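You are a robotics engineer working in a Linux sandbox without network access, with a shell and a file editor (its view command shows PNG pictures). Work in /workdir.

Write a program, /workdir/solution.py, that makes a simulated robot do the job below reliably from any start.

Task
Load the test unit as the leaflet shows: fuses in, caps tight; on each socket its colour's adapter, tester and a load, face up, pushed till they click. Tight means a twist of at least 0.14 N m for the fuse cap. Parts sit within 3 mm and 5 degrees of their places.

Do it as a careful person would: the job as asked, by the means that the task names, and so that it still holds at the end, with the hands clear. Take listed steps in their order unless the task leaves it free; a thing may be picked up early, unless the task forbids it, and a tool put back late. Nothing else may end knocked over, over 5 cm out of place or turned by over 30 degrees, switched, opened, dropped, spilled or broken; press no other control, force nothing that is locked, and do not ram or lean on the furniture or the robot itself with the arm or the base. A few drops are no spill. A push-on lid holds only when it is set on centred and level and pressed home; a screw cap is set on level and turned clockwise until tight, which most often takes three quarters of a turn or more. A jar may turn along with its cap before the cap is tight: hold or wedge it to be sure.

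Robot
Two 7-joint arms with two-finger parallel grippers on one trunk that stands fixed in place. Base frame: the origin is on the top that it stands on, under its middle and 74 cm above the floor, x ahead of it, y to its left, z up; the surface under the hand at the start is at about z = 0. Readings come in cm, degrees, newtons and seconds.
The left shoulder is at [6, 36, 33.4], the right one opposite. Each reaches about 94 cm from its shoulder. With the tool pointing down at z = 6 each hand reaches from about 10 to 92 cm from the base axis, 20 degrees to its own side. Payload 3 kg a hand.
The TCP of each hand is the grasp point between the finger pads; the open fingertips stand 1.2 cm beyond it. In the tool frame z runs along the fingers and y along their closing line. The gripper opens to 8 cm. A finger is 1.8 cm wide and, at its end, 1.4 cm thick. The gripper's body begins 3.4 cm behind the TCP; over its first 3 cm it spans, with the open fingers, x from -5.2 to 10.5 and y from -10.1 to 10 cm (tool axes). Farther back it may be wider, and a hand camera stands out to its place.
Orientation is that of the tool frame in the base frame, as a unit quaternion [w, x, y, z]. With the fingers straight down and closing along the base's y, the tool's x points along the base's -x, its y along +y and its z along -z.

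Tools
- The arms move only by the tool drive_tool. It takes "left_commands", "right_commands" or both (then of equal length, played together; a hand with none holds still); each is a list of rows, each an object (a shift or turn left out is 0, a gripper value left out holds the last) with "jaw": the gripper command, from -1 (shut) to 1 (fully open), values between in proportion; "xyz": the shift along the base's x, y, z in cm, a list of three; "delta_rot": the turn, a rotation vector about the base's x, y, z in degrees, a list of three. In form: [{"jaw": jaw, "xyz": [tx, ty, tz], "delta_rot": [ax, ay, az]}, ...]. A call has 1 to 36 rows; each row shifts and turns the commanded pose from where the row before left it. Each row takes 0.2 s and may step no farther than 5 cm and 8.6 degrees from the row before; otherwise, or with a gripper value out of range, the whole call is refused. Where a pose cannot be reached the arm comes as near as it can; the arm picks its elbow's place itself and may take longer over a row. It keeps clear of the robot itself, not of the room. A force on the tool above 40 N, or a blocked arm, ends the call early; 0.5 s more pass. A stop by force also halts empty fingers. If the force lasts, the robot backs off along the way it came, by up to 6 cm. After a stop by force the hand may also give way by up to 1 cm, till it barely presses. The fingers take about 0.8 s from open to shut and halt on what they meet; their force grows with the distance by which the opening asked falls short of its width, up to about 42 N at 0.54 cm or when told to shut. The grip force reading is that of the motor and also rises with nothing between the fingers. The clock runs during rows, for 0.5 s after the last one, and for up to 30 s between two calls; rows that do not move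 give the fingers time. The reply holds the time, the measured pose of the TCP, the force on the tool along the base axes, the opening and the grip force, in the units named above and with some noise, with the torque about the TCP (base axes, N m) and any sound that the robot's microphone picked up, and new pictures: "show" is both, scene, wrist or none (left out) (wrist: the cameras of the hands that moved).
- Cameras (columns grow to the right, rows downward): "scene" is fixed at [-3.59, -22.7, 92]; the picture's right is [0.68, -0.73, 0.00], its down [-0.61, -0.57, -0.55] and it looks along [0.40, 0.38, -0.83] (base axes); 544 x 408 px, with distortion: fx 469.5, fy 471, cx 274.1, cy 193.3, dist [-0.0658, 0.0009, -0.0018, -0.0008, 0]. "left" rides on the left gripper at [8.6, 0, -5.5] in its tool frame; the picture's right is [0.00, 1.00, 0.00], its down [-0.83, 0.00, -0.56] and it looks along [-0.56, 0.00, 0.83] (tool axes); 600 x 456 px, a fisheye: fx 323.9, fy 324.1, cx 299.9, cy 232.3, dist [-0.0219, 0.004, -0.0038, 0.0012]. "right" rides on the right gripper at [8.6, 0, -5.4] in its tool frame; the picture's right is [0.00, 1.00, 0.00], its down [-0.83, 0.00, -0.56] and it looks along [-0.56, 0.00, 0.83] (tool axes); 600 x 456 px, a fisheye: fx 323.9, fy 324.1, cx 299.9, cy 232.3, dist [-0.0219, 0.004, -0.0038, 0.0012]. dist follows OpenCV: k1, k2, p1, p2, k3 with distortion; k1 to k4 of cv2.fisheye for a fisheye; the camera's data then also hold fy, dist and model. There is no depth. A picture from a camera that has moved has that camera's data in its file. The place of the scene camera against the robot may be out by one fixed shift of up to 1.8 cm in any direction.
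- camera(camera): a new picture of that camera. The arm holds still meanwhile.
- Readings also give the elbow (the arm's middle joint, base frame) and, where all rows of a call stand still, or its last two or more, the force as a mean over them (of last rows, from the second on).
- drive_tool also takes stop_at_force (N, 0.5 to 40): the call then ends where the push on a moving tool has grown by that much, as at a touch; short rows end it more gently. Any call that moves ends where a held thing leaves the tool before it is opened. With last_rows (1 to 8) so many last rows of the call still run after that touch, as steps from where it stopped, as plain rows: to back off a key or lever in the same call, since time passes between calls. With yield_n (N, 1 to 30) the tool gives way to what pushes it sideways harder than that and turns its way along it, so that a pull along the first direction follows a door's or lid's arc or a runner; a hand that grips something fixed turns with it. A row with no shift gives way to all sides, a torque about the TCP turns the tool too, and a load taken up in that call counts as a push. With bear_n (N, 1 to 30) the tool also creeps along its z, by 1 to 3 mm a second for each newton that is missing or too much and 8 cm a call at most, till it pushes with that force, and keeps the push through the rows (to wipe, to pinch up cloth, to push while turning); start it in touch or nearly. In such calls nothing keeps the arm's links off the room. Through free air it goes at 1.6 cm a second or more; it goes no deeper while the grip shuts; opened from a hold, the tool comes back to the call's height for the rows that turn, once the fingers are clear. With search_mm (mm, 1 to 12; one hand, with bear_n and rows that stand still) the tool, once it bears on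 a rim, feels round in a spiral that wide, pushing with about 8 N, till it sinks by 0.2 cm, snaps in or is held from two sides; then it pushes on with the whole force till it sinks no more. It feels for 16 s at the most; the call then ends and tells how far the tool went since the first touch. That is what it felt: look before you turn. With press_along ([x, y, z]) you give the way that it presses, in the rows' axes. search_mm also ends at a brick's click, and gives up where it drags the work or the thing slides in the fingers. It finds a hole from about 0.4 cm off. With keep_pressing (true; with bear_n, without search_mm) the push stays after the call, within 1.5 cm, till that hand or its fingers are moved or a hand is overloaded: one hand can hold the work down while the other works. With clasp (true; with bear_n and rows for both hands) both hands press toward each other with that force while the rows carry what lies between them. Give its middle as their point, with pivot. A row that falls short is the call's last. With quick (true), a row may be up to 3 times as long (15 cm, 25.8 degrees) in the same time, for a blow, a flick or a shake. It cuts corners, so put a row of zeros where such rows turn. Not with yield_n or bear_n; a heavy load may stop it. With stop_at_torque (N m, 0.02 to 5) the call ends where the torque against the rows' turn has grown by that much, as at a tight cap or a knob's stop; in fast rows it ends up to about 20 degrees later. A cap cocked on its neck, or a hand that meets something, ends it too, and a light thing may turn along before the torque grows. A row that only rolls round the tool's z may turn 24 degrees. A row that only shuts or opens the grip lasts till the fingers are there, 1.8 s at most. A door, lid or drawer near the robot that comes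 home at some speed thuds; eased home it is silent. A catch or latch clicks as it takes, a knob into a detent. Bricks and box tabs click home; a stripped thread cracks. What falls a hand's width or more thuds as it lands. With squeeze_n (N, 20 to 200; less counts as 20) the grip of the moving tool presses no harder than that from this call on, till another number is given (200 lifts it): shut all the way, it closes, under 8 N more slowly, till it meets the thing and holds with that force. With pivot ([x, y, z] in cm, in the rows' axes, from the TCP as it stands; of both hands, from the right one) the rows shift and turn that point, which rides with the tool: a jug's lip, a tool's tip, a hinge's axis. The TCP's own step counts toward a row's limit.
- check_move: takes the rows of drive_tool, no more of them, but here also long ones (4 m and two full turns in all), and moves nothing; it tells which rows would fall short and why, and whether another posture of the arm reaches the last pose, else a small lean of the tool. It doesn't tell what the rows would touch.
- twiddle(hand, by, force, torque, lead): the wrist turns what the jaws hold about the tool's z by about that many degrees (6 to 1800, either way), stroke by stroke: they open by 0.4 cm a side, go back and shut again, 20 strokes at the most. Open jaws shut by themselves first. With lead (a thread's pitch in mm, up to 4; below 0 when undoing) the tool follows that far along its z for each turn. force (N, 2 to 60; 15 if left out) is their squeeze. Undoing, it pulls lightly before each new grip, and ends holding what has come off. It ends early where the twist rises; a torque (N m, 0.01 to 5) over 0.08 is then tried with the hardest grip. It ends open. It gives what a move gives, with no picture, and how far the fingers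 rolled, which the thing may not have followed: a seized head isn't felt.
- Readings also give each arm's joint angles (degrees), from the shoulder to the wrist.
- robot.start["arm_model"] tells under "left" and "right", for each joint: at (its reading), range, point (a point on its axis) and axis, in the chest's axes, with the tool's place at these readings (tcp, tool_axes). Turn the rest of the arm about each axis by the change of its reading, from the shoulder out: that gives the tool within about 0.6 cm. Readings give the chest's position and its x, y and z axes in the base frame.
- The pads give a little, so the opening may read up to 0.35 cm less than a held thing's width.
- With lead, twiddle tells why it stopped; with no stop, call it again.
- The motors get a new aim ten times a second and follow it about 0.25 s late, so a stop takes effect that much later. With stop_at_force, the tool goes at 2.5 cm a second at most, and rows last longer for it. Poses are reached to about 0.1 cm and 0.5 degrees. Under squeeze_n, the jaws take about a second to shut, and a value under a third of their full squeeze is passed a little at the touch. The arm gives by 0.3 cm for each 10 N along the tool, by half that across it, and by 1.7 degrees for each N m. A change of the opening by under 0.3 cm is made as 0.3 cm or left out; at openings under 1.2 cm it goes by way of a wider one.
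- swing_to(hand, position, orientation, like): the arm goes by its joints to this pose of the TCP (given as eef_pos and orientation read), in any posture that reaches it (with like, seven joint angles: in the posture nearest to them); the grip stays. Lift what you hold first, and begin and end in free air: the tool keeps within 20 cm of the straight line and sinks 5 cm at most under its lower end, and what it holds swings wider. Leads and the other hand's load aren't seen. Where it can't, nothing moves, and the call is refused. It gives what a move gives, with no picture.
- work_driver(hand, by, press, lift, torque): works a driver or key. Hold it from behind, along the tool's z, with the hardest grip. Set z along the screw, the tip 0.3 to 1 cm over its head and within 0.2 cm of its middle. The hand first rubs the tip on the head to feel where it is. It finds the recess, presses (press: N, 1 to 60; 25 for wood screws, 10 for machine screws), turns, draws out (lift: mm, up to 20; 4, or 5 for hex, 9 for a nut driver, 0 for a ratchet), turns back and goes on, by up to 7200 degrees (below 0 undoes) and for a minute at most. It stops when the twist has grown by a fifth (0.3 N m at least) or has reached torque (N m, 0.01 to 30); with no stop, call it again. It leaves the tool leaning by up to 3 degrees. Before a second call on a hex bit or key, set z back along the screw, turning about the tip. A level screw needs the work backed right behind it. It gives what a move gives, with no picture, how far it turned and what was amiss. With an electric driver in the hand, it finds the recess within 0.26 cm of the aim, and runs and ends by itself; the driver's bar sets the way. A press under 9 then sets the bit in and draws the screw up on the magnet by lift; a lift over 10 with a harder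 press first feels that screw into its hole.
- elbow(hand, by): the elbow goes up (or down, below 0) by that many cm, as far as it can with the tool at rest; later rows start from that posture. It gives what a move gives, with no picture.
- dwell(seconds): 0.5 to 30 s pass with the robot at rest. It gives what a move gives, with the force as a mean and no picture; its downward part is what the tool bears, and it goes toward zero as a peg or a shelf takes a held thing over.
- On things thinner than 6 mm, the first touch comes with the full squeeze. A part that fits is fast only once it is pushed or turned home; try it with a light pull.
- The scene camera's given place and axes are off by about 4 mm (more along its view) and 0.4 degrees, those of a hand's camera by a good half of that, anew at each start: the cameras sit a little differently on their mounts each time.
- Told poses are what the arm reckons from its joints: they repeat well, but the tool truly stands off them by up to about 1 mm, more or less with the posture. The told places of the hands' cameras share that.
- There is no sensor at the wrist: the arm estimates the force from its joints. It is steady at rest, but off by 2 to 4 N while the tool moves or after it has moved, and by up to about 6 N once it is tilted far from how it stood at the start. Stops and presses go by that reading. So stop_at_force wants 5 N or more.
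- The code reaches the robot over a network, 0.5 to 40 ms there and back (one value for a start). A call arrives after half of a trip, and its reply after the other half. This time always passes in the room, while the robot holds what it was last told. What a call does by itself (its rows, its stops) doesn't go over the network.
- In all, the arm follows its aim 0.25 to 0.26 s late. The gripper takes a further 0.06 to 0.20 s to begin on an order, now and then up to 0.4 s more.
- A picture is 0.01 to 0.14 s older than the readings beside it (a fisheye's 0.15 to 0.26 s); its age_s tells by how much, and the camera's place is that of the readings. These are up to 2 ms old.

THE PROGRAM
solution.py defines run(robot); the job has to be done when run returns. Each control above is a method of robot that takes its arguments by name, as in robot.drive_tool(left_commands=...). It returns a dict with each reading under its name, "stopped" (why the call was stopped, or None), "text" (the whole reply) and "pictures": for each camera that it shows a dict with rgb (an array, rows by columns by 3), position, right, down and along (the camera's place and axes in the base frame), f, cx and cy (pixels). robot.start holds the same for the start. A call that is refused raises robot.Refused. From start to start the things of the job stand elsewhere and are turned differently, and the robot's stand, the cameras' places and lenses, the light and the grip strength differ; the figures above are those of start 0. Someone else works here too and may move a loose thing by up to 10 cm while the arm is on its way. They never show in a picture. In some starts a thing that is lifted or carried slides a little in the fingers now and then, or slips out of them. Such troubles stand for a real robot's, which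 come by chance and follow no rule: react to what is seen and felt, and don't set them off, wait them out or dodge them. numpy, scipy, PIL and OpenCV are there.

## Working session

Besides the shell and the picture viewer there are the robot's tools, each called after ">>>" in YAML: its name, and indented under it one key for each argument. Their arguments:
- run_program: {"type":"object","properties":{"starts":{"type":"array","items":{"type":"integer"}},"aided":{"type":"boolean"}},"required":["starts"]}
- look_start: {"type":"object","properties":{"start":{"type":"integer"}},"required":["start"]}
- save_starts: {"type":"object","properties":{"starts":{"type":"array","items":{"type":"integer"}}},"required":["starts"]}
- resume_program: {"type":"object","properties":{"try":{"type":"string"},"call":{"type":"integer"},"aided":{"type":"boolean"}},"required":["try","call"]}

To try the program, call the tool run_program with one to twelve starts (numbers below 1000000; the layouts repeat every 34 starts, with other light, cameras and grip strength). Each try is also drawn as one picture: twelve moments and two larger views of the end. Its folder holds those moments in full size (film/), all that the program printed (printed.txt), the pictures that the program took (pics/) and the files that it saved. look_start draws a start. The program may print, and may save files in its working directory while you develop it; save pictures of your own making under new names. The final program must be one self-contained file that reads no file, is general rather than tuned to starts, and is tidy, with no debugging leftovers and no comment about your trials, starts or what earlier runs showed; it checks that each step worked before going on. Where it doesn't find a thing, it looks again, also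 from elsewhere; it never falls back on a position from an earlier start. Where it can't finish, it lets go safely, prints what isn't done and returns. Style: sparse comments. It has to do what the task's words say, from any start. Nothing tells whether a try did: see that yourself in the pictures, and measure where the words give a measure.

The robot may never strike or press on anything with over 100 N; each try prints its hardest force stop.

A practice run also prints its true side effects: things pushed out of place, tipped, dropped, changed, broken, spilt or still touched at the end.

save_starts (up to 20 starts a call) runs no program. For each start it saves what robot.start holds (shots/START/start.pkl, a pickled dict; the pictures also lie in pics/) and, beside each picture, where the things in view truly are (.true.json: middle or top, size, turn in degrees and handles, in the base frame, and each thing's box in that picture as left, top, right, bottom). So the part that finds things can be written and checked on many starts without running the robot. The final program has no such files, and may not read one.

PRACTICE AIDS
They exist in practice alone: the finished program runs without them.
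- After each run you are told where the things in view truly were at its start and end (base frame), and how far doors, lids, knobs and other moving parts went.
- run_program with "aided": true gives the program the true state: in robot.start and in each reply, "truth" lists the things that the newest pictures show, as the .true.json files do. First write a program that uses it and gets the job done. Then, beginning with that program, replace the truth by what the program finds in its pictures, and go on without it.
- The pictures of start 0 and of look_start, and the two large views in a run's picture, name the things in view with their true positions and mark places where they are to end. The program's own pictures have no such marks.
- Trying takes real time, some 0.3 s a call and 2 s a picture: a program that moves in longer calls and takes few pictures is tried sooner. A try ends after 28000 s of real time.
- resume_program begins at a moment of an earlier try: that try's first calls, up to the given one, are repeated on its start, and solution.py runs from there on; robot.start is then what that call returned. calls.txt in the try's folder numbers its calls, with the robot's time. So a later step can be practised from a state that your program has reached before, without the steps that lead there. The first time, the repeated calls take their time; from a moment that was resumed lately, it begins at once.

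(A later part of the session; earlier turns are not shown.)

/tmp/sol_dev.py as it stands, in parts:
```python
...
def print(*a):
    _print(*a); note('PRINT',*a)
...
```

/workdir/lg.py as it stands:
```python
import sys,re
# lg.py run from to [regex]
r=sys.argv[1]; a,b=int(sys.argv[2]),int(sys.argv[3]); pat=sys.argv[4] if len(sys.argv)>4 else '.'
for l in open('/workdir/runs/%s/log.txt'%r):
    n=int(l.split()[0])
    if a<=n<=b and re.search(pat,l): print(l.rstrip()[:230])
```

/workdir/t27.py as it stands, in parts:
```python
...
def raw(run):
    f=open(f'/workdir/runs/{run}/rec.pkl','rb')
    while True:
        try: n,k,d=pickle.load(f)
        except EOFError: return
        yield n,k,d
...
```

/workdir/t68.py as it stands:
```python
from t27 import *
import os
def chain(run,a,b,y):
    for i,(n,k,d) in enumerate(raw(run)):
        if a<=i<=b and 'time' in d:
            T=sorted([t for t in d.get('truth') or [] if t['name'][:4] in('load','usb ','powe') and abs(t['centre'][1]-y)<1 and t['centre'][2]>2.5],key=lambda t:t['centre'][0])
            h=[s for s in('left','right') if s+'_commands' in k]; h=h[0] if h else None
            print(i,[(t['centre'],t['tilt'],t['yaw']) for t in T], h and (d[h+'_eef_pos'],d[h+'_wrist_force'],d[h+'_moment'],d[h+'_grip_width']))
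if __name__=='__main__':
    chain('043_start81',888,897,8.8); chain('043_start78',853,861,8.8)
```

>>> run_program:
  starts: [79,83,84,85,86,87,88,89,90,91,93,95]
  aided: true

```text
start 79: the program ran to its end; ended at 1048 s after 790 calls; force stops 0; side effects: none; picture: runs/045_start79/film.png
truly, at the start (base frame, cm): cartridge fuse middle [40.1, -10.6, 1.9], turned -105.0 degrees; cartridge fuse middle [7.9, -15.6, 1.9], turned 68.0 degrees; cartridge fuse middle [38.8, -27.2, 1.9], turned -44.0 degrees; cartridge fuse middle [43.2, -13.8, 1.9], turned 146.0 degrees; power adapter middle [38.0, -0.2, 1.6], turned -85.0 degrees; usb tester middle [24.6, -49.9, 0.8], turned -82.0 degrees; load resistor middle [20.9, -44.1, 1.0], turned -83.0 degrees; fuse cap middle [17.6, -9.3, 1.4], turned 133.0 degrees; power adapter middle [28.6, 0.0, 1.6], turned -94.0 degrees; usb tester middle [25.6, -28.1, 0.8], turned -89.0 degrees; load resistor middle [34.0, -51.9, 1.0], turned -123.0 degrees; fuse cap middle [27.5, -34.5, 1.4], turned -178.0 degrees; power adapter middle [38.4, 7.0, 1.6], turned -87.0 degrees; usb tester middle [34.6, -43.0, 0.8], turned -76.0 degrees; load resistor middle [48.2, -42.2, 1.0], turned -89.0 degrees; fuse cap middle [31.6, -8.0, 1.4], turned -133.0 degrees
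truly, at the end (base frame, cm): cartridge fuse middle [49.7, -16.3, 6.1], turned -104.0 degrees; cartridge fuse middle [49.7, -8.7, 6.1], turned -47.0 degrees; cartridge fuse middle [49.7, -23.7, 6.1], turned 146.0 degrees; power adapter middle [43.3, -8.8, 3.2], turned -90.0 degrees; usb tester middle [37.7, -8.8, 3.1], turned -90.0 degrees; load resistor middle [32.8, -23.8, 3.1], turned -90.0 degrees; fuse cap middle [49.7, -16.2, 7.2], turned 133.0 degrees; power adapter middle [43.3, -16.3, 3.2], turned -90.0 degrees; usb tester middle [37.7, -16.3, 3.2], turned -90.0 degrees; load resistor middle [32.8, -16.3, 3.1], turned -90.0 degrees; fuse cap middle [49.7, -31.2, 7.2], turned -178.0 degrees; power adapter middle [43.3, -23.8, 3.2], turned -90.0 degrees; usb tester middle [37.7, -23.8, 3.2], turned -90.0 degrees; load resistor middle [32.8, -31.3, 3.2], turned -90.0 degrees; fuse cap middle [49.7, -23.7, 7.2], turned -147.0 degrees; power adapter middle [43.3, -31.3, 3.2], turned -90.0 degrees
The test unit is loaded.
end t=1048.3 cpu=47 calls=790

start 83: the program ran to its end; ended at 1206 s after 854 calls; force stops 0; side effects: none; picture: runs/045_start83/film.png
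truly, at the start (base frame, cm): cartridge fuse middle [25.9, -26.7, 1.9], turned -63.0 degrees; cartridge fuse middle [22.9, 8.6, 2.1], turned -99.0 degrees; cartridge fuse middle [43.8, -23.2, 1.9], turned 55.0 degrees; cartridge fuse middle [16.8, -14.1, 1.9], turned 10.0 degrees; power adapter middle [38.0, -1.2, 1.6], turned -81.0 degrees; usb tester middle [26.6, -49.4, 0.8], turned -109.0 degrees; load resistor middle [21.9, -43.9, 1.0], turned -90.0 degrees; fuse cap middle [34.5, -18.1, 1.4], turned -85.0 degrees; power adapter middle [27.6, 0.7, 1.6], turned -89.0 degrees; usb tester middle [33.1, -27.1, 0.8], turned -69.0 degrees; load resistor middle [35.5, -53.1, 1.0], turned -91.0 degrees; fuse cap middle [34.5, -13.6, 1.4], turned 91.0 degrees; power adapter middle [38.4, 7.0, 1.6], turned -87.0 degrees; usb tester middle [22.8, -32.3, 0.8], turned -72.0 degrees; load resistor middle [44.5, -40.9, 1.0], turned -86.0 degrees; fuse cap middle [48.5, 3.8, 1.4], turned -20.0 degrees
truly, at the end (base frame, cm): cartridge fuse middle [49.7, -16.2, 6.1], turned -62.0 degrees; cartridge fuse middle [49.7, -23.7, 6.1], turned -100.0 degrees; cartridge fuse middle [49.7, -31.2, 6.1], turned 57.0 degrees; power adapter middle [43.3, -8.7, 3.2], turned -90.0 degrees; usb tester middle [37.7, -8.7, 3.2], turned -90.0 degrees; load resistor middle [32.8, -8.7, 3.1], turned -90.0 degrees; fuse cap middle [49.7, -8.7, 7.2], turned -130.0 degrees; power adapter middle [43.3, -16.2, 3.2], turned -90.0 degrees; usb tester middle [37.7, -16.2, 3.2], turned -90.0 degrees; load resistor middle [32.8, -31.2, 3.1], turned -90.0 degrees; fuse cap middle [49.7, -16.2, 7.2], turned 91.0 degrees; power adapter middle [43.3, -23.7, 3.2], turned -90.0 degrees; usb tester middle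 [37.7, -23.7, 3.1], turned -90.0 degrees; load resistor middle [32.8, -23.7, 3.0], turned -90.0 degrees; fuse cap middle [49.7, -23.7, 7.2], turned 40.0 degrees; power adapter middle [43.3, -31.2, 3.2], turned -90.0 degrees
green channel, adapter: the green adapter slipped out
The test unit is loaded.
end t=1206.1 cpu=108 calls=854

start 84: the program ran to its end; ended at 1130 s after 830 calls; force stops 1, the hardest at 40 N; side effects: none; picture: runs/045_start84/film.png
truly, at the start (base frame, cm): cartridge fuse middle [12.8, -13.4, 1.9], turned 150.0 degrees; cartridge fuse middle [26.2, -23.7, 1.9], turned -123.0 degrees; cartridge fuse middle [43.0, -12.4, 1.9], turned 65.0 degrees; cartridge fuse middle [42.9, -15.7, 1.9], turned -59.0 degrees; power adapter middle [38.0, 0.0, 1.6], turned -96.0 degrees; usb tester middle [22.0, -51.5, 0.8], turned -93.0 degrees; load resistor middle [25.7, -43.7, 1.0], turned -84.0 degrees; fuse cap middle [16.3, -22.8, 1.4], turned -43.0 degrees; power adapter middle [28.6, 0.0, 1.6], turned -94.0 degrees; usb tester middle [18.3, -28.9, 0.8], turned -113.0 degrees; load resistor middle [33.9, -49.4, 1.0], turned -118.0 degrees; fuse cap middle [15.7, -1.7, 1.4], turned -76.0 degrees; power adapter middle [38.9, 6.7, 1.6], turned -84.0 degrees; usb tester middle [36.3, -43.0, 0.8], turned -86.0 degrees; load resistor middle [34.4, -31.0, 1.0], turned -75.0 degrees; fuse cap middle [60.0, 11.6, 1.4], turned -115.0 degrees
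truly, at the end (base frame, cm): cartridge fuse middle [49.7, -8.7, 6.1], turned -108.0 degrees; cartridge fuse middle [49.7, -23.8, 6.1], turned 64.0 degrees; cartridge fuse middle [49.7, -31.3, 6.1], turned -57.0 degrees; power adapter middle [43.3, -8.7, 3.2], turned -90.0 degrees; usb tester middle [37.7, -8.7, 3.2], turned -90.0 degrees; load resistor middle [32.8, -16.2, 3.1], turned -90.0 degrees; fuse cap middle [49.7, -31.2, 7.2], turned -118.0 degrees; power adapter middle [43.3, -16.2, 3.2], turned -90.0 degrees; usb tester middle [37.7, -16.2, 3.2], turned -90.0 degrees; load resistor middle [32.8, -8.7, 3.1], turned -90.0 degrees; fuse cap middle [49.7, -23.7, 7.2], turned -106.0 degrees; power adapter middle [43.3, -23.7, 3.2], turned -90.0 degrees; usb tester middle [37.7, -23.8, 3.1], turned -90.0 degrees; load resistor middle [32.8, -23.8, 3.1], turned -90.0 degrees; fuse cap middle [49.7, -16.2, 7.2], turned -54.0 degrees; power adapter middle [43.3, -31.3, 3.2], turned -90.0 degrees
The test unit is loaded.
end t=1129.6 cpu=59 calls=830

start 85: the program ran to its end; ended at 1414 s after 1022 calls; force stops 0; side effects: none; picture: runs/045_start85/film.png
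truly, at the start (base frame, cm): cartridge fuse middle [16.6, -22.5, 1.9], turned 121.0 degrees; cartridge fuse middle [15.3, -3.5, 1.9], turned -136.0 degrees; cartridge fuse middle [27.6, -13.4, 1.9], turned 135.0 degrees; cartridge fuse middle [37.9, -14.9, 1.9], turned 74.0 degrees; power adapter middle [37.1, 0.2, 1.6], turned -86.0 degrees; usb tester middle [28.2, -48.1, 0.8], turned -93.0 degrees; load resistor middle [18.0, -34.9, 1.0], turned -90.0 degrees; fuse cap middle [15.9, -55.7, 1.4], turned 39.0 degrees; power adapter middle [28.6, 0.0, 1.6], turned -94.0 degrees; usb tester middle [21.9, -40.5, 0.8], turned -69.0 degrees; load resistor middle [43.7, -53.1, 1.0], turned -102.0 degrees; fuse cap middle [43.0, -21.3, 1.4], turned 108.0 degrees; power adapter middle [38.4, 7.0, 1.6], turned -87.0 degrees; usb tester middle [46.1, -44.1, 0.8], turned -63.0 degrees; load resistor middle [40.1, -28.5, 1.0], turned -96.0 degrees; fuse cap middle [29.9, -22.2, 1.4], turned 44.0 degrees
truly, at the end (base frame, cm): cartridge fuse middle [49.7, -8.8, 6.1], turned 77.0 degrees; power adapter middle [43.3, -8.7, 3.2], turned -90.0 degrees; usb tester middle [37.7, -8.7, 3.2], turned -90.0 degrees; load resistor middle [32.8, -23.7, 2.9], turned -90.0 degrees; fuse cap middle [49.7, -31.2, 7.2], turned 36.0 degrees; power adapter middle [43.3, -16.2, 3.2], turned -90.0 degrees; usb tester middle [37.7, -16.2, 3.1], turned -90.0 degrees; load resistor middle [32.8, -8.7, 3.1], turned -90.0 degrees; fuse cap middle [49.7, -23.7, 7.2], turned 108.0 degrees; power adapter middle [43.3, -23.7, 3.2], turned -90.0 degrees; usb tester middle [37.7, -23.7, 3.1], turned -90.0 degrees; load resistor middle [32.8, -16.2, 3.0], turned -90.0 degrees; fuse cap middle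 [49.7, -8.7, 7.2], turned 44.0 degrees; power adapter middle [43.3, -31.2, 3.2], turned -90.0 degrees; usb tester middle [37.7, -31.2, 3.1], turned -90.0 degrees; load resistor middle [32.8, -31.2, 3.1], turned -90.0 degrees
green channel, cap: the cap is not where it was
green channel, adapter: the load slipped out
green channel, tester: the green tester is not in its place
green channel, load: the load is not where it was
The test unit is loaded.
end t=1414.0 cpu=113 calls=1022

start 86: the program ran to its end; ended at 1106 s after 815 calls; force stops 0; side effects: none; picture: runs/045_start86/film.png
truly, at the start (base frame, cm): cartridge fuse middle [29.3, 30.8, 1.9], turned -76.0 degrees; cartridge fuse middle [27.7, 27.3, 1.9], turned 117.0 degrees; cartridge fuse middle [43.0, 28.0, 1.9], turned 58.0 degrees; cartridge fuse middle [32.4, 33.1, 1.9], turned 81.0 degrees; power adapter middle [37.8, 49.8, 1.6], turned -91.0 degrees; usb tester middle [24.2, 3.1, 0.8], turned -106.0 degrees; load resistor middle [17.1, 18.5, 1.0], turned -64.0 degrees; fuse cap middle [38.0, 42.3, 1.4], turned 73.0 degrees; power adapter middle [28.9, 50.0, 1.6], turned -96.0 degrees; usb tester middle [21.0, 12.3, 0.8], turned -110.0 degrees; load resistor middle [36.4, 1.8, 1.0], turned -83.0 degrees; fuse cap middle [12.5, 50.4, 1.4], turned 86.0 degrees; power adapter middle [38.4, 56.2, 1.6], turned -92.0 degrees; usb tester middle [38.1, 7.2, 0.8], turned -82.0 degrees; load resistor middle [38.5, 18.0, 1.0], turned -101.0 degrees; fuse cap middle [52.0, 67.5, 1.4], turned 27.0 degrees
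truly, at the end (base frame, cm): power adapter middle [43.3, 41.2, 3.2], turned -90.0 degrees; usb tester middle [37.7, 41.2, 3.1], turned -90.0 degrees; load resistor middle [32.8, 33.7, 3.1], turned -90.0 degrees; fuse cap middle [49.7, 26.3, 7.2], turned 74.0 degrees; power adapter middle [43.3, 33.7, 3.2], turned -90.0 degrees; usb tester middle [37.7, 33.7, 3.1], turned -90.0 degrees; load resistor middle [32.8, 41.2, 3.1], turned -90.0 degrees; fuse cap middle [49.7, 18.8, 7.2], turned 72.0 degrees; power adapter middle [43.3, 26.2, 3.2], turned -90.0 degrees; usb tester middle [37.7, 26.3, 3.2], turned -90.0 degrees; load resistor middle [32.8, 18.8, 3.0], turned -90.0 degrees; fuse cap middle [49.7, 41.3, 7.2], turned 12.0 degrees; power adapter middle [43.3, 18.7, 3.2], turned -90.0 degrees; usb tester middle [37.7, 18.8, 3.1], turned -90.0 degrees; load resistor middle [32.8, 26.2, 3.2], turned -90.0 degrees; fuse cap middle [49.7, 33.8, 7.2], turned 26.0 degrees
green channel, load: something is in the hand's way
The test unit is loaded.
end t=1105.6 cpu=66 calls=815

start 87: the program ran to its end; ended at 1068 s after 778 calls; force stops 0; side effects: none; picture: runs/045_start87/film.png
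truly, at the start (base frame, cm): cartridge fuse middle [25.0, 3.4, 1.9], turned 51.0 degrees; cartridge fuse middle [11.3, 18.5, 1.9], turned -67.0 degrees; cartridge fuse middle [32.9, 15.6, 1.9], turned -125.0 degrees; cartridge fuse middle [36.3, 23.1, 1.9], turned 70.0 degrees; power adapter middle [38.5, 38.7, 1.6], turned -89.0 degrees; usb tester middle [27.0, -10.0, 0.8], turned -72.0 degrees; load resistor middle [34.0, 8.0, 1.0], turned -64.0 degrees; fuse cap middle [17.2, 2.8, 1.4], turned -14.0 degrees; power adapter middle [28.6, 40.0, 1.6], turned -94.0 degrees; usb tester middle [25.8, -4.0, 0.8], turned -92.0 degrees; load resistor middle [36.4, -10.0, 1.0], turned -116.0 degrees; fuse cap middle [13.9, -11.3, 1.4], turned 120.0 degrees; power adapter middle [38.4, 47.0, 1.6], turned -87.0 degrees; usb tester middle [35.0, -3.0, 0.8], turned -97.0 degrees; load resistor middle [46.5, -2.7, 1.0], turned -97.0 degrees; fuse cap middle [38.5, 16.2, 1.4], turned -22.0 degrees
truly, at the end (base frame, cm): power adapter middle [43.3, 31.2, 3.2], turned -90.0 degrees; usb tester middle [37.7, 31.2, 3.2], turned -90.0 degrees; load resistor middle [32.8, 31.2, 3.1], turned -90.0 degrees; fuse cap middle [49.7, 31.3, 7.2], turned -13.0 degrees; power adapter middle [43.3, 23.8, 3.2], turned -90.0 degrees; usb tester middle [37.7, 23.7, 3.2], turned -90.0 degrees; load resistor middle [32.8, 8.7, 3.1], turned -90.0 degrees; fuse cap middle [49.7, 16.3, 7.2], turned 105.0 degrees; power adapter middle [43.3, 16.2, 3.2], turned -90.0 degrees; usb tester middle [37.7, 16.2, 3.2], turned -90.0 degrees; load resistor middle [32.8, 16.2, 3.2], turned -90.0 degrees; fuse cap middle [49.7, 23.8, 7.2], turned -22.0 degrees; power adapter middle [43.3, 8.8, 3.2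], turned -90.0 degrees; usb tester middle [37.7, 8.7, 3.2], turned -90.0 degrees; load resistor middle [32.8, 23.7, 3.1], turned -90.0 degrees; fuse cap middle [49.7, 8.8, 7.2], turned 107.0 degrees
The test unit is loaded.
end t=1067.6 cpu=55 calls=778

start 88: the program ran to its end; ended at 1120 s after 825 calls; force stops 0; side effects: none; picture: runs/045_start88/film.png
truly, at the start (base frame, cm): cartridge fuse middle [34.2, 13.8, 1.9], turned -96.0 degrees; cartridge fuse middle [29.2, 33.1, 1.9], turned -110.0 degrees; cartridge fuse middle [16.9, 29.9, 1.9], turned 46.0 degrees; power adapter middle [37.5, 38.9, 1.6], turned -86.0 degrees; usb tester middle [14.5, 3.4, 0.8], turned -106.0 degrees; load resistor middle [24.6, 9.6, 1.0], turned -116.0 degrees; fuse cap middle [36.5, 20.0, 1.4], turned -90.0 degrees; power adapter middle [28.6, 40.0, 1.6], turned -94.0 degrees; usb tester middle [25.3, -2.4, 0.8], turned -79.0 degrees; load resistor middle [33.6, -9.9, 1.0], turned -99.0 degrees; fuse cap middle [41.4, 9.5, 1.4], turned -169.0 degrees; power adapter middle [38.7, 45.9, 1.6], turned -84.0 degrees; usb tester middle [35.9, -2.8, 0.8], turned -98.0 degrees; load resistor middle [47.0, -2.0, 1.0], turned -75.0 degrees; fuse cap middle [43.9, 59.1, 1.4], turned 77.0 degrees; power adapter middle [27.7, 46.8, 1.6], turned -95.0 degrees
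truly, at the end (base frame, cm): power adapter middle [43.3, 31.3, 3.2], turned -90.0 degrees; usb tester middle [37.7, 31.3, 3.2], turned -90.0 degrees; load resistor middle [32.8, 31.3, 3.2], turned -90.0 degrees; fuse cap middle [49.7, 31.3, 7.2], turned -90.0 degrees; power adapter middle [43.3, 23.8, 3.2], turned -90.0 degrees; usb tester middle [37.7, 23.8, 3.2], turned -90.0 degrees; load resistor middle [32.8, 23.8, 3.1], turned -90.0 degrees; fuse cap middle [49.7, 16.3, 7.2], turned -168.0 degrees; power adapter middle [43.3, 16.3, 3.2], turned -90.0 degrees; usb tester middle [37.7, 16.3, 3.1], turned -90.0 degrees; load resistor middle [32.8, 16.3, 3.1], turned -90.0 degrees; fuse cap middle [49.7, 8.8, 7.2], turned 94.0 degrees; power adapter middle [43.3, 8.8, 3.2], turned -90.0 degrees; usb tester middle [37.7, 8.8, 3.1], turned -90.0 degrees; load resistor middle [32.8, 8.8, 3.1], turned -90.0 degrees; fuse cap middle [49.7, 23.8, 7.2], turned -35.0 degrees
The test unit is loaded.
end t=1120.0 cpu=55 calls=825

start 89: the program ran to its end; ended at 1431 s after 982 calls; force stops 0; side effects: none; picture: runs/045_start89/film.png
truly, at the start (base frame, cm): cartridge fuse middle [41.2, 37.6, 1.9], turned -152.0 degrees; cartridge fuse middle [31.6, 13.3, 1.9], turned 69.0 degrees; cartridge fuse middle [32.9, 40.1, 1.9], turned -16.0 degrees; cartridge fuse middle [34.7, 34.4, 1.9], turned -176.0 degrees; power adapter middle [38.1, 50.7, 1.6], turned -90.0 degrees; usb tester middle [23.1, 2.1, 0.8], turned -86.0 degrees; load resistor middle [26.4, 6.7, 1.0], turned -87.0 degrees; fuse cap middle [15.5, 49.7, 1.4], turned 42.0 degrees; power adapter middle [28.6, 50.0, 1.6], turned -94.0 degrees; usb tester middle [22.6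, 19.1, 0.8], turned -72.0 degrees; load resistor middle [35.8, -2.3, 1.0], turned -110.0 degrees; fuse cap middle [10.1, 11.2, 1.4], turned 91.0 degrees; power adapter middle [38.2, 56.9, 1.6], turned -88.0 degrees; usb tester middle [43.1, 8.1, 0.8], turned -87.0 degrees; load resistor middle [39.3, 20.7, 1.0], turned -102.0 degrees; fuse cap middle [40.5, 26.9, 1.4], turned 70.0 degrees
truly, at the end (base frame, cm): power adapter middle [43.3, 41.3, 3.2], turned -90.0 degrees; usb tester middle [37.7, 41.2, 3.1], turned -90.0 degrees; load resistor middle [32.8, 41.2, 3.1], turned -90.0 degrees; fuse cap middle [49.7, 18.8, 7.2], turned -3.0 degrees; power adapter middle [43.3, 33.8, 3.2], turned -90.0 degrees; usb tester middle [37.7, 33.7, 3.1], turned -90.0 degrees; load resistor middle [32.8, 26.2, 3.1], turned -90.0 degrees; fuse cap middle [49.7, 26.3, 7.2], turned 107.0 degrees; power adapter middle [43.3, 26.3, 3.2], turned -90.0 degrees; usb tester middle [37.7, 26.2, 3.1], turned -90.0 degrees; load resistor middle [32.8, 33.7, 3.1], turned -90.0 degrees; fuse cap middle [49.7, 41.3, 7.2], turned 73.0 degrees; power adapter middle [43.3, 18.8, 3.2], turned -90.0 degrees; usb tester middle [37.6, 18.8, 2.8], turned -90.0 degrees; load resistor middle [32.7, 18.7, 2.3], turned -90.0 degrees; fuse cap middle [49.7, 33.8, 7.2], turned -21.0 degrees
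green channel, load: the load slipped out
green channel, load: something is in the hand's way
The test unit is loaded.
end t=1431.4 cpu=87 calls=982

start 90: the program ran to its end; ended at 1017 s after 748 calls; force stops 0; side effects: none; picture: runs/045_start90/film.png
truly, at the start (base frame, cm): cartridge fuse middle [39.3, -13.9, 1.9], turned 140.0 degrees; cartridge fuse middle [32.8, -21.3, 1.9], turned 40.0 degrees; cartridge fuse middle [43.8, -12.6, 1.9], turned -48.0 degrees; power adapter middle [38.2, -0.5, 1.6], turned -85.0 degrees; usb tester middle [23.7, -49.0, 0.8], turned -94.0 degrees; load resistor middle [23.4, -32.5, 1.0], turned -97.0 degrees; fuse cap middle [31.4, -17.2, 1.4], turned -167.0 degrees; power adapter middle [27.4, 0.3, 1.6], turned -90.0 degrees; usb tester middle [21.7, -37.9, 0.8], turned -104.0 degrees; load resistor middle [43.9, -53.9, 1.0], turned -100.0 degrees; fuse cap middle [26.1, -22.6, 1.4], turned 164.0 degrees; power adapter middle [38.5, 6.1, 1.6], turned -91.0 degrees; usb tester middle [34.6, -42.3, 0.8], turned -88.0 degrees; load resistor middle [43.4, -38.0, 1.0], turned -107.0 degrees; fuse cap middle [34.9, -8.9, 1.4], turned -67.0 degrees; power adapter middle [29.0, 7.2, 1.6], turned -93.0 degrees
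truly, at the end (base frame, cm): cartridge fuse middle [49.7, -8.8, 6.1], turned 142.0 degrees; cartridge fuse middle [49.7, -16.2, 6.1], turned 101.0 degrees; cartridge fuse middle [49.7, -31.3, 6.1], turned -49.0 degrees; power adapter middle [43.3, -8.7, 3.2], turned -90.0 degrees; usb tester middle [37.7, -8.7, 3.2], turned -90.0 degrees; load resistor middle [32.8, -8.7, 3.2], turned -90.0 degrees; fuse cap middle [49.7, -8.7, 7.2], turned -168.0 degrees; power adapter middle [43.3, -16.2, 3.2], turned -90.0 degrees; usb tester middle [37.7, -16.3, 3.1], turned -90.0 degrees; load resistor middle [32.8, -23.7, 3.1], turned -90.0 degrees; fuse cap middle [49.7, -31.2, 7.2], turned 74.0 degrees; power adapter middle [43.3, -23.7, 3.2], turned -90.0 degrees; usb tester middle [37.7, -23.7, 3.1], turned -90.0 degrees; load resistor middle [32.8, -16.2, 3.0], turned -90.0 degrees; fuse cap middle [49.7, -16.2, 7.2], turned -67.0 degrees; power adapter middle [43.3, -31.2, 3.2], turned -90.0 degrees
The test unit is loaded.
end t=1017.4 cpu=52 calls=748

start 91: the program ran to its end; ended at 1355 s after 961 calls; force stops 0; side effects: none; picture: runs/045_start91/film.png
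truly, at the start (base frame, cm): cartridge fuse middle [46.2, 54.1, 1.9], turned 105.0 degrees; cartridge fuse middle [29.6, 19.8, 1.9], turned 173.0 degrees; cartridge fuse middle [13.8, 20.9, 1.9], turned -116.0 degrees; cartridge fuse middle [44.5, 36.2, 1.9], turned 75.0 degrees; power adapter middle [37.9, 39.4, 1.6], turned -93.0 degrees; usb tester middle [21.0, -8.6, 0.8], turned -88.0 degrees; load resistor middle [14.4, 7.8, 1.0], turned -72.0 degrees; fuse cap middle [38.2, 23.2, 1.4], turned 122.0 degrees; power adapter middle [27.9, 40.6, 1.6], turned -98.0 degrees; usb tester middle [28.3, 11.4, 0.8], turned -54.0 degrees; load resistor middle [35.9, -10.3, 1.0], turned -63.0 degrees; fuse cap middle [42.6, 14.6, 1.4], turned 63.0 degrees; power adapter middle [37.8, 45.6, 1.6], turned -88.0 degrees; usb tester middle [31.9, -3.8, 0.8], turned -83.0 degrees; load resistor middle [43.0, -1.3, 1.0], turned -104.0 degrees; fuse cap middle [35.8, 14.2, 1.4], turned -134.0 degrees
truly, at the end (base frame, cm): power adapter middle [43.3, 31.2, 3.2], turned -90.0 degrees; usb tester middle [37.7, 31.2, 3.2], turned -90.0 degrees; load resistor middle [32.8, 23.7, 3.1], turned -90.0 degrees; fuse cap middle [49.7, 31.3, 7.2], turned 121.0 degrees; power adapter middle [43.3, 23.7, 3.2], turned -90.0 degrees; usb tester middle [37.7, 23.8, 3.1], turned -90.0 degrees; load resistor middle [32.8, 16.2, 3.1], turned -90.0 degrees; fuse cap middle [49.7, 8.8, 7.2], turned 62.0 degrees; power adapter middle [43.3, 16.2, 3.2], turned -90.0 degrees; usb tester middle [37.7, 16.2, 3.2], turned -90.0 degrees; load resistor middle [32.8, 8.8, 3.1], turned -90.0 degrees; fuse cap middle [49.7, 16.3, 7.2], turned -134.0 degrees; power adapter middle [43.3, 8.8, 3.2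], turned -90.0 degrees; usb tester middle [37.7, 8.8, 3.2], turned -90.0 degrees; load resistor middle [32.8, 31.2, 3.1], turned -90.0 degrees; fuse cap middle [49.7, 23.8, 7.2], turned 34.0 degrees
yellow channel, adapter: the yellow adapter is not where it was
blue channel, adapter: the blue adapter slipped out
green channel, load: the load slipped out
The test unit is loaded.
end t=1354.9 cpu=104 calls=961

start 93: the program ran to its end; ended at 1459 s after 1003 calls; force stops 1, the hardest at 40 N; side effects: none; picture: runs/045_start93/film.png
truly, at the start (base frame, cm): cartridge fuse middle [31.3, 6.8, 1.9], turned 130.0 degrees; cartridge fuse middle [15.4, -3.8, 1.9], turned -157.0 degrees; cartridge fuse middle [41.3, 17.5, 1.9], turned 43.0 degrees; cartridge fuse middle [38.3, 20.5, 1.9], turned -4.0 degrees; power adapter middle [37.1, 39.3, 1.6], turned -84.0 degrees; usb tester middle [23.2, -10.8, 0.8], turned -109.0 degrees; load resistor middle [22.0, -4.0, 1.0], turned -85.0 degrees; fuse cap middle [42.8, 30.0, 1.4], turned 92.0 degrees; power adapter middle [28.6, 40.0, 1.6], turned -94.0 degrees; usb tester middle [27.1, 14.7, 0.8], turned -115.0 degrees; load resistor middle [35.4, -11.8, 1.0], turned -87.0 degrees; fuse cap middle [13.5, 11.5, 1.4], turned 118.0 degrees; power adapter middle [38.5, 46.4, 1.6], turned -83.0 degrees; usb tester middle [26.8, 2.2, 0.8], turned -100.0 degrees; load resistor middle [44.0, 0.4, 1.0], turned -82.0 degrees; fuse cap middle [57.0, 48.2, 1.4], turned -22.0 degrees
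truly, at the end (base frame, cm): power adapter middle [43.3, 31.3, 3.2], turned -90.0 degrees; usb tester middle [37.7, 31.2, 3.0], turned -90.0 degrees; load resistor middle [32.8, 16.2, 3.1], turned -90.0 degrees; fuse cap middle [49.7, 16.3, 7.2], turned 92.0 degrees; power adapter middle [43.3, 23.7, 3.2], turned -90.0 degrees; usb tester middle [37.7, 23.7, 3.0], turned -90.0 degrees; load resistor middle [32.2, 23.7, 2.4], turned -91.0 degrees; fuse cap middle [49.7, 23.8, 7.2], turned 132.0 degrees; power adapter middle [43.3, 16.2, 3.2], turned -90.0 degrees; usb tester middle [37.7, 16.2, 3.2], turned -90.0 degrees; load resistor middle [32.8, 8.7, 3.1], turned -90.0 degrees; fuse cap middle [49.7, 31.3, 7.2], turned 38.0 degrees; power adapter middle [43.3, 8.7, 3.2], turned -90.0 degrees; usb tester middle [37.7, 8.7, 3.2], turned -90.0 degrees; load resistor middle [32.3, 31.2, 2.6], turned -89.0 degrees; fuse cap middle [49.7, 8.8, 7.2], turned -12.0 degrees
yellow channel, load: the load is not in its place
yellow channel, load: no load was found
yellow channel, load: no load was found
yellow channel, load: no load was found
yellow channel, load: no load was found
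Not done: load of the yellow channel
end t=1459.1 cpu=211 calls=1003

start 95: the program ran to its end; ended at 1139 s after 837 calls; force stops 0; side effects: none; picture: runs/045_start95/film.png
truly, at the start (base frame, cm): cartridge fuse middle [34.5, -20.2, 1.9], turned -53.0 degrees; cartridge fuse middle [42.7, -30.8, 1.9], turned -145.0 degrees; cartridge fuse middle [21.1, -25.9, 1.9], turned -173.0 degrees; power adapter middle [38.1, 0.0, 1.6], turned -78.0 degrees; usb tester middle [29.1, -50.6, 0.8], turned -116.0 degrees; load resistor middle [26.2, -43.2, 1.0], turned -71.0 degrees; fuse cap middle [27.2, -35.4, 1.4], turned 76.0 degrees; power adapter middle [28.6, 0.0, 1.6], turned -94.0 degrees; usb tester middle [19.3, -34.7, 0.8], turned -74.0 degrees; load resistor middle [37.7, -53.4, 1.0], turned -100.0 degrees; fuse cap middle [14.8, -22.8, 1.4], turned -142.0 degrees; power adapter middle [38.4, 7.0, 1.6], turned -87.0 degrees; usb tester middle [37.6, -46.0, 0.8], turned -98.0 degrees; load resistor middle [44.8, -41.0, 1.0], turned -90.0 degrees; fuse cap middle [32.2, -27.9, 1.4], turned -174.0 degrees; power adapter middle [26.7, 6.3, 1.6], turned -90.0 degrees
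truly, at the end (base frame, cm): cartridge fuse middle [49.7, -8.8, 6.1], turned -53.0 degrees; cartridge fuse middle [49.7, -23.8, 6.1], turned -145.0 degrees; power adapter middle [43.3, -8.8, 3.2], turned -90.0 degrees; usb tester middle [37.7, -8.8, 3.1], turned -90.0 degrees; load resistor middle [32.8, -16.3, 3.0], turned -90.0 degrees; fuse cap middle [49.7, -16.2, 7.2], turned 76.0 degrees; power adapter middle [43.3, -16.3, 3.2], turned -90.0 degrees; usb tester middle [37.7, -16.3, 3.1], turned -90.0 degrees; load resistor middle [32.8, -31.3, 3.1], turned -90.0 degrees; fuse cap middle [49.7, -31.2, 7.2], turned 142.0 degrees; power adapter middle [43.3, -23.8, 3.2], turned -90.0 degrees; usb tester middle [37.7, -23.8, 3.1], turned -90.0 degrees; load resistor middle [32.8, -23.8, 3.1], turned -90.0 degrees; fuse cap middle [49.7, -8.7, 7.2], turned -174.0 degrees; power adapter middle [43.3, -31.3, 3.2], turned -90.0 degrees; usb tester middle [37.7, -31.3, 3.1], turned -90.0 degrees
The test unit is loaded.
end t=1138.7 cpu=56 calls=837
```

```bash
cd /workdir; grep -n "pick load" runs/045_start93/log.txt | head -3; python3 lg.py 045_start93 680 860 | cut -c1-130 | awk '!/probe/ || c++<14'
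```

```text
180:697 968 pick load [-23.54 -23.93] 0.71 [-2.4 0 0.5 0 0 0] 4.30 True 0
191:719 996 pick load [2.95 -30.47] 1.29 [-2.4 0 0.59 0 15 0] 4.30 True 0
205:743 1027 pick load [-1.53 -19.73] 2.82 [-2.4 0 1 0 0 0] 4.30 True 0
680 949 low 1 0.99 [0.15 -0.02 0.07] -0.25
680 949 face 1.33
683 953 shut 2.35 -3.45 0.61
687 956 sight 0.70 [-0.1 0.13 0] -0.13
687 956 below 0.95 [-0.1 0 0.02] 0.05
687 956 hand [0 0] 0.44
691 962 probe blue tester [0 0] [0.32 -0.02 -0.02] None
692 964 at blue tester [0.01 -0 -0.08] snap
697 968 sight 0.86 [-0.05 0.03 0.01] 0.10
697 968 seen 0.92 [-0.11 0.03 0.01]
697 968 pick load [-23.54 -23.93] 0.71 [-2.4 0 0.5 0 0 0] 4.30 True 0
701 975 low 1 0.93 [-0.13 -0.05 -0.11] 0.08
701 975 face 1.08
704 979 shut 2.74 -2.30 0.53
708 982 sight 0.50 [-0.05 0.04 -0.02] 0.03
708 982 below 0.94 [-0.05 -0.03 0.01] 0.19
708 982 hand [2 0] 0.59
712 988 probe load [0 0] [0.43 0.05 -0] None
713 990 at load [-0.24 0.12 -0.11] snap
719 996 sight 0.85 [-0.04 0.02 0.02] -0.01
719 996 seen 0.94 [-0.18 -0.01 0]
719 996 pick load [2.95 -30.47] 1.29 [-2.4 0 0.59 0 15 0] 4.30 True 0
723 1003 low 1 0.95 [-0.04 0.18 0] 0.51
723 1003 face 1.40
726 1006 shut 2.74 -2.44 0.61
730 1010 sight 0.55 [-0.04 0.04 0.04] 0.07
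730 1010 below 0.95 [-0.06 0.01 0.01] 0.10
730 1010 hand [0 0] 0.52
734 1016 probe load [0 0] [0 0.03 0.01] None
736 1019 probe load [0 0.14] [0.44 0.03 0.13] None
737 1021 at load [-0.6 0.08 -0.02] None
738 1023 at load [-0.58 0.08 -0.05] None
739 1024 pull [0.56 0.08 0.05]
743 1027 sight 0.89 [0.05 0.07 0.1] 0.01
743 1027 seen 0.37 [-0.2 -0.01 -0.01]
743 1027 pick load [-1.53 -19.73] 2.82 [-2.4 0 1 0 0 0] 4.30 True 0
747 1035 low 1 0.99 [-0.12 0.11 0.01] -0.47
747 1035 face 1.43
750 1039 shut 2.74 -2.42 1.00
754 1041 sight 0.41 [-0.16 0.04 -0.04] -0.00
754 1041 below 0.94 [0.03 0.09 0.01] -0.15
754 1041 hand [0 0] 0.50
758 1047 probe load [0 0] [0.49 -0.02 -0.04] None
759 1049 at load [-0.18 0.04 -0.07] snap
764 1053 sight 0.84 [-0.04 0.02 -0.05] 0.02
764 1053 seen 0.95 [-0.2 0.04 -0]
764 1053 pick load [-10.08 -31.88] 8.92 [-1.4 0 0.59 -90 -15 0] 6.70 False 0
769 1063 low 1 0.94 [0.25 0.33 -0.06] -0.90
769 1063 face 1.54
772 1068 shut 5.13 -1.36 0.66
776 1073 put load [-22.77 -14.5] -30.04
780 1079 pick load [-24.5 -13.5] 1.20 [-2.4 0 0.59 0 15 0] 4.30 True 0
784 1086 low 1 0.86 [0.18 -0.18 0.06] -0.18
784 1086 face 1.44
787 1090 shut 2.74 -2.35 0.65
791 1093 sight 0.68 [-0.08 -0.02 0.02] -0.07
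791 1093 below 0.95 [-0.06 0.04 0.02] -0.19
791 1093 hand [-3 0] 0.62
795 1099 probe load [0 0] [0.22 0.05 -0.03] None
797 1102 probe load [0 0.14] [0.53 0.09 0.04] None
798 1104 at load [-0.53 0.09 -0.07] None
799 1106 at load [-0.52 0.13 -0.16] None
800 1107 pull [0.63 0.1 0.04]
804 1110 sight 0.89 [0.01 0.05 0.08] 0.01
804 1110 seen 0.30 [0.17 -0.01 -0.01]
804 1110 PRINT yellow channel, load: the load is not in its place
822 1130 stock 0 {('load', None): 1}  []
832 1142 stock 0 {('load', None): 1}  []
853 1171 stock 0 {('load', None): 1}  []
853 1171 PRINT yellow channel, load: no load was found
```

```bash
cd /workdir && python3 - <<'E'
from t68 import *
chain('045_start93',733,741,31.2); print(); chain('045_start93',794,802,23.7)
for i,(n,k,d) in enumerate(raw('045_start93')):
    if i in(737,738,739,798,800): print(i,{a:b for a,b in k.items() if 'commands' not in a},[l for l in d['text'].split('\n') if l.startswith(('stop','heard','it ','the '))], d['stopped'])
E
```

```text
733 [([37.7, 31.2, 3.2], 90, -90.0), ([43.3, 31.2, 3.2], 90, -90.0)] ([30.44, 31.17, 3.81], [0.5, -0.6, -0.1], [0.07, -0.03, 0.11], 2.74)
734 [([37.7, 31.2, 3.1], 90, -90.0), ([43.3, 31.2, 3.2], 90, -90.0)] ([30.73, 31.19, 3.82], [1.0, -3.1, -1.2], [0.24, 0.1, 0.09], 2.74)
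735 [([37.7, 31.2, 3.1], 91, -90.0), ([43.3, 31.2, 3.2], 90, -90.0)] ([30.47, 31.18, 3.98], [2.7, -3.8, -1.1], [0.37, 0.33, 0.01], 2.74)
736 [([37.7, 31.2, 3.1], 91, -90.0), ([43.3, 31.3, 3.2], 91, -90.0)] ([31.17, 31.2, 3.94], [-0.7, -2.0, 1.1], [0.1, 0.0, -0.02], 2.74)
737 [([37.7, 31.3, 3.0], 93, -90.0), ([43.3, 31.3, 3.2], 91, -90.0)] ([31.33, 31.25, 3.79], [-24.8, -3.4, 4.0], [0.15, 0.1, 0.03], 2.74)
738 [([37.7, 31.3, 2.9], 93, -90.0), ([43.3, 31.3, 3.2], 91, -90.0)] ([31.35, 31.25, 3.76], [-29.8, -3.1, 5.2], [0.15, 0.04, 0.04], 2.74)
739 [([37.7, 31.2, 3.0], 92, -90.0), ([43.3, 31.3, 3.2], 91, -90.0)] ([31.29, 31.25, 3.86], [-0.4, -2.7, 0.5], [0.19, 0.23, -0.06], 2.74)
740 [([37.7, 31.2, 3.0], 93, -90.0), ([43.3, 31.3, 3.2], 91, -90.0)] ([31.38, 31.17, 3.99], [1.3, -2.0, 0.2], [0.03, 0.26, -0.04], 3.75)
741 [([37.7, 31.2, 3.0], 93, -90.0), ([43.3, 31.3, 3.2], 91, -90.0)] ([32.92, 31.16, 13.22], [0.6, -3.7, -0.6], [0.38, 0.14, -0.03], 3.75)

794 [([31.3, 23.7, 3.1], 87, -90.0), ([37.7, 23.7, 3.2], 90, -90.0), ([43.3, 23.7, 3.2], 90, -90.0)] ([30.53, 23.68, 3.85], [-0.7, -1.4, -0.9], [0.05, 0.04, 0.09], 2.74)
795 [([31.8, 23.7, 3.0], 87, -90.0), ([37.7, 23.7, 3.1], 91, -90.0), ([43.3, 23.8, 3.2], 90, -90.0)] ([31.0, 23.71, 3.81], [-0.8, -1.9, 0.7], [0.11, 0.01, -0.04], 2.74)
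796 [([31.3, 23.6, 3.3], 87, -90.0), ([37.7, 23.7, 3.1], 91, -90.0), ([43.3, 23.8, 3.2], 90, -90.0)] ([30.49, 23.65, 4.04], [0.8, -1.2, -0.4], [0.08, 0.11, -0.06], 2.74)
797 [([32.1, 23.7, 3.1], 86, -90.0), ([37.7, 23.7, 3.0], 92, -90.0), ([43.3, 23.7, 3.2], 90, -90.0)] ([31.31, 23.75, 3.88], [-7.2, -2.2, 2.0], [0.16, 0.08, 0.05], 2.74)
798 [([32.2, 23.8, 3.0], 86, -90.0), ([37.7, 23.7, 3.0], 94, -90.0), ([43.3, 23.8, 3.2], 90, -90.0)] ([31.45, 23.75, 3.77], [-23.6, -2.7, 2.2], [0.1, 0.12, -0.05], 2.74)
799 [([32.3, 23.8, 2.9], 86, -91.0), ([37.7, 23.8, 2.9], 94, -90.0), ([43.3, 23.8, 3.2], 91, -90.0)] ([31.46, 23.79, 3.68], [-31.4, -3.8, 4.0], [0.1, 0.15, -0.06], 2.74)
800 [([32.2, 23.8, 3.1], 86, -91.0), ([37.7, 23.7, 3.0], 92, -90.0), ([43.3, 23.8, 3.2], 91, -90.0)] ([31.41, 23.76, 3.88], [-1.3, -2.9, 0.4], [0.26, 0.05, -0.12], 2.74)
801 [([37.7, 23.7, 3.0], 94, -90.0), ([43.3, 23.7, 3.2], 91, -90.0)] ([31.41, 23.62, 3.98], [1.0, -1.5, -1.0], [0.12, 0.26, -0.05], 3.75)
802 [([37.7, 23.7, 3.0], 94, -90.0), ([43.3, 23.7, 3.2], 91, -90.0)] ([33.09, 23.64, 13.26], [1.4, -2.0, -0.5], [0.19, 0.25, -0.06], 3.75)
737 {'bear_n': 25, 'press_along': [0.9999974099685228, 0.0022759736919356253, 0.0]} ['stops so far: 1, the hardest at 40 N'] None
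738 {'bear_n': 30, 'press_along': [0.9999974099685228, 0.0022759736919356253, 0.0]} ['stops so far: 1, the hardest at 40 N'] None
739 {'stop_at_force': 12} ['stops so far: 1, the hardest at 40 N', "stopped in row 2 (left hand): the force on the tool changed by as much as was asked; the commanded pose now lies on the row's line, as far along as the tool got"] stopped in row 2 (left hand): the force on the tool changed by as much as was asked; the commanded pose now lies on the row's line, as far along as the tool got
798 {'bear_n': 25, 'press_along': [0.9999860543922787, -0.00528119503168879, 0.0]} ['stops so far: 1, the hardest at 40 N'] None
800 {'stop_at_force': 12} ['stops so far: 1, the hardest at 40 N', "stopped in row 2 (left hand): the force on the tool changed by as much as was asked; the commanded pose now lies on the row's line, as far along as the tool got"] stopped in row 2 (left hand): the force on the tool changed by as much as was asked; the commanded pose now lies on the row's line, as far along as the tool got
```

```bash
cd /workdir && grep -n "pick load" runs/045_start89/log.txt | head -1; python3 lg.py 045_start89 740 990 | cut -c1-150 | grep -v "probe\|face\|hand \["
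```

```text
87:504 727 pick load [-6.15 -9.33] 1.23 [-2.4 0 0.5 0 0 0] 4.30 True 0
742 1063 sight 0.91 [-0.01 0.12 0.04] 0.11
742 1063 seen 0.92 [-0.2 -0.04 -0]
742 1063 pick load [-32 -24] 1.37 [-2.4 0 0.59 0 15 0] 4.30 True 0
747 1073 low 1 0.94 [0.02 -0.06 0.05] 0.51
750 1077 shut 2.74 -2.36 0.60
755 1083 sight 0.71 [-0.07 0.03 0.02] 0.35
755 1083 below 0.94 [-0.07 -0.02 0] 0.27
764 1097 at load [-0.14 0.17 -0.08] snap
770 1103 sight 0.90 [0.02 0.09 0.04] 0.11
770 1103 seen 0.84 [-0.22 -0.03 0]
770 1103 pick load [-1.56 -28.84] 2.87 [-1 0 0.67 0 25 0] 4.30 True 0
774 1111 low 1 0.89 [-0.14 0.13 -0.03] -0.10
777 1115 shut 2.74 -0.96 0.64
779 1116 ODD stopped in row 3 (left hand): the held thing left the tool; the commanded pose is now the measured one
779 1116 LOST load [2.59 -30.42 13.02]
779 1116 PRINT green channel, load: the load slipped out
798 1135 stock 2 {} load 90 0.81 load 0.81 [  2. -26.]
798 1135 pick load [2.32 -26.05] 6.39 [-2.4 0 0.5 180 8 0] 3.50 False 90
802 1148 low 1 0.96 [0.2 -0.14 0.01] 0.13
805 1153 shut 1.95 -2.39 0.54
808 1157 put load [-16.5 -19.5] 0.06
812 1163 pick load [-18.5 -19.5] 2.23 [-1.4 0 0.5 -90 55 0] 6.70 True 90
817 1174 low 1 0.95 [0.13 -0.05 0.07] 1.00
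820 1179 shut 5.15 -1.40 0.51
823 1184 put load [-16.77 -19] -29.94
827 1189 pick load [-18.5 -18] 1.19 [-2.4 0 0.51 0 8 0] 4.30 True 0.00
832 1198 low 1 0.90 [0.15 0.03 0.04] 0.66
833 1199 pick load [-18.37 -18.07] 3.30 [-1.4 0 0.67 -90 -25 0] 6.70 True -180.00
838 1208 low 1 0.99 [0.31 0.15 -0.06] -0.76
841 1212 shut 5.12 -1.35 0.71
845 1221 put load [-22.5 -19.27] 120.06
849 1228 pick load [-21.5 -21] 2.37 [-1.4 0 0.5 -90 -25 0] 6.70 True -90.00
854 1236 low 1 0.77 [0.11 0.05 -0.06] -0.32
857 1241 shut 5.15 -1.38 0.54
861 1247 REFUSED swing_to it found no way there; nothing moved
862 1247 put load [-18 -19.5] 0.06
866 1253 pick load [-20 -19.5] 0.92 [-2.4 0 0.51 0 8 0] 4.30 True 0.00
871 1266 low 1 0.91 [0.04 -0.08 0.05] 0.28
874 1270 shut 2.74 -2.35 0.53
878 1273 sight 0.44 [-0.1 0.04 0] 0.13
878 1273 below 0.88 [-0.04 -0 -0] 0.14
897 1299 at load [-0.7 0.21 0.07] None
898 1301 at load [-0.68 0.25 0.07] None
899 1302 pull [0.48 0.2 0.21]
903 1305 sight 0.84 [0.01 0.11 0.06] 0.15
903 1305 seen 0.56 [-0.5 -0.06 -0.02]
908 1312 shut 2.74 -2.43 0.51
913 1318 sight 0.84 [-0.02 0.06 -0.01] 0.14
913 1318 seen 0.54 [-0.27 0.05 -0.01]
913 1318 pick load [-9.64 -32.23] 7.01 [-2.4 0 0.59 180 15 0] 4.30 False 0
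917 1329 low 1 0.86 [0.1 -0.04 -0.04] -0.40
919 1332 PRINT green channel, load: something is in the hand's way
939 1358 stock 1 {}  load 0.86 [-10. -32.]
939 1358 pick load [-9.64 -32.23] 9.23 [-1.4 0 0.59 -90 -15 0] 6.70 False 0
944 1381 low 1 0.75 [0.08 0.37 -0.08] -0.47
947 1386 shut 5.12 -1.39 0.58
952 1391 put load [-20.5 -22.73] -59.94
956 1396 pick load [-21.5 -21] 1.26 [-2.4 0 0.59 0 15 0] 4.30 True 0
960 1404 low 1 0.85 [0.14 -0.08 0.03] 0.26
963 1408 shut 2.74 -2.41 0.59
967 1412 sight 0.65 [0.03 -0.01 0.04] 0.49
967 1412 below 0.94 [-0.09 -0.03 -0] 0.15
976 1426 at load [-0.09 0.15 -0.08] snap
981 1430 sight 0.83 [-0.07 0.13 0.06] 0.16
981 1430 seen 0.98 [-0.24 -0.04 0.01]
982 1431 PRINT The test unit is loaded.
982 1431 PRINT end t=1431.4 cpu=87 calls=982
```

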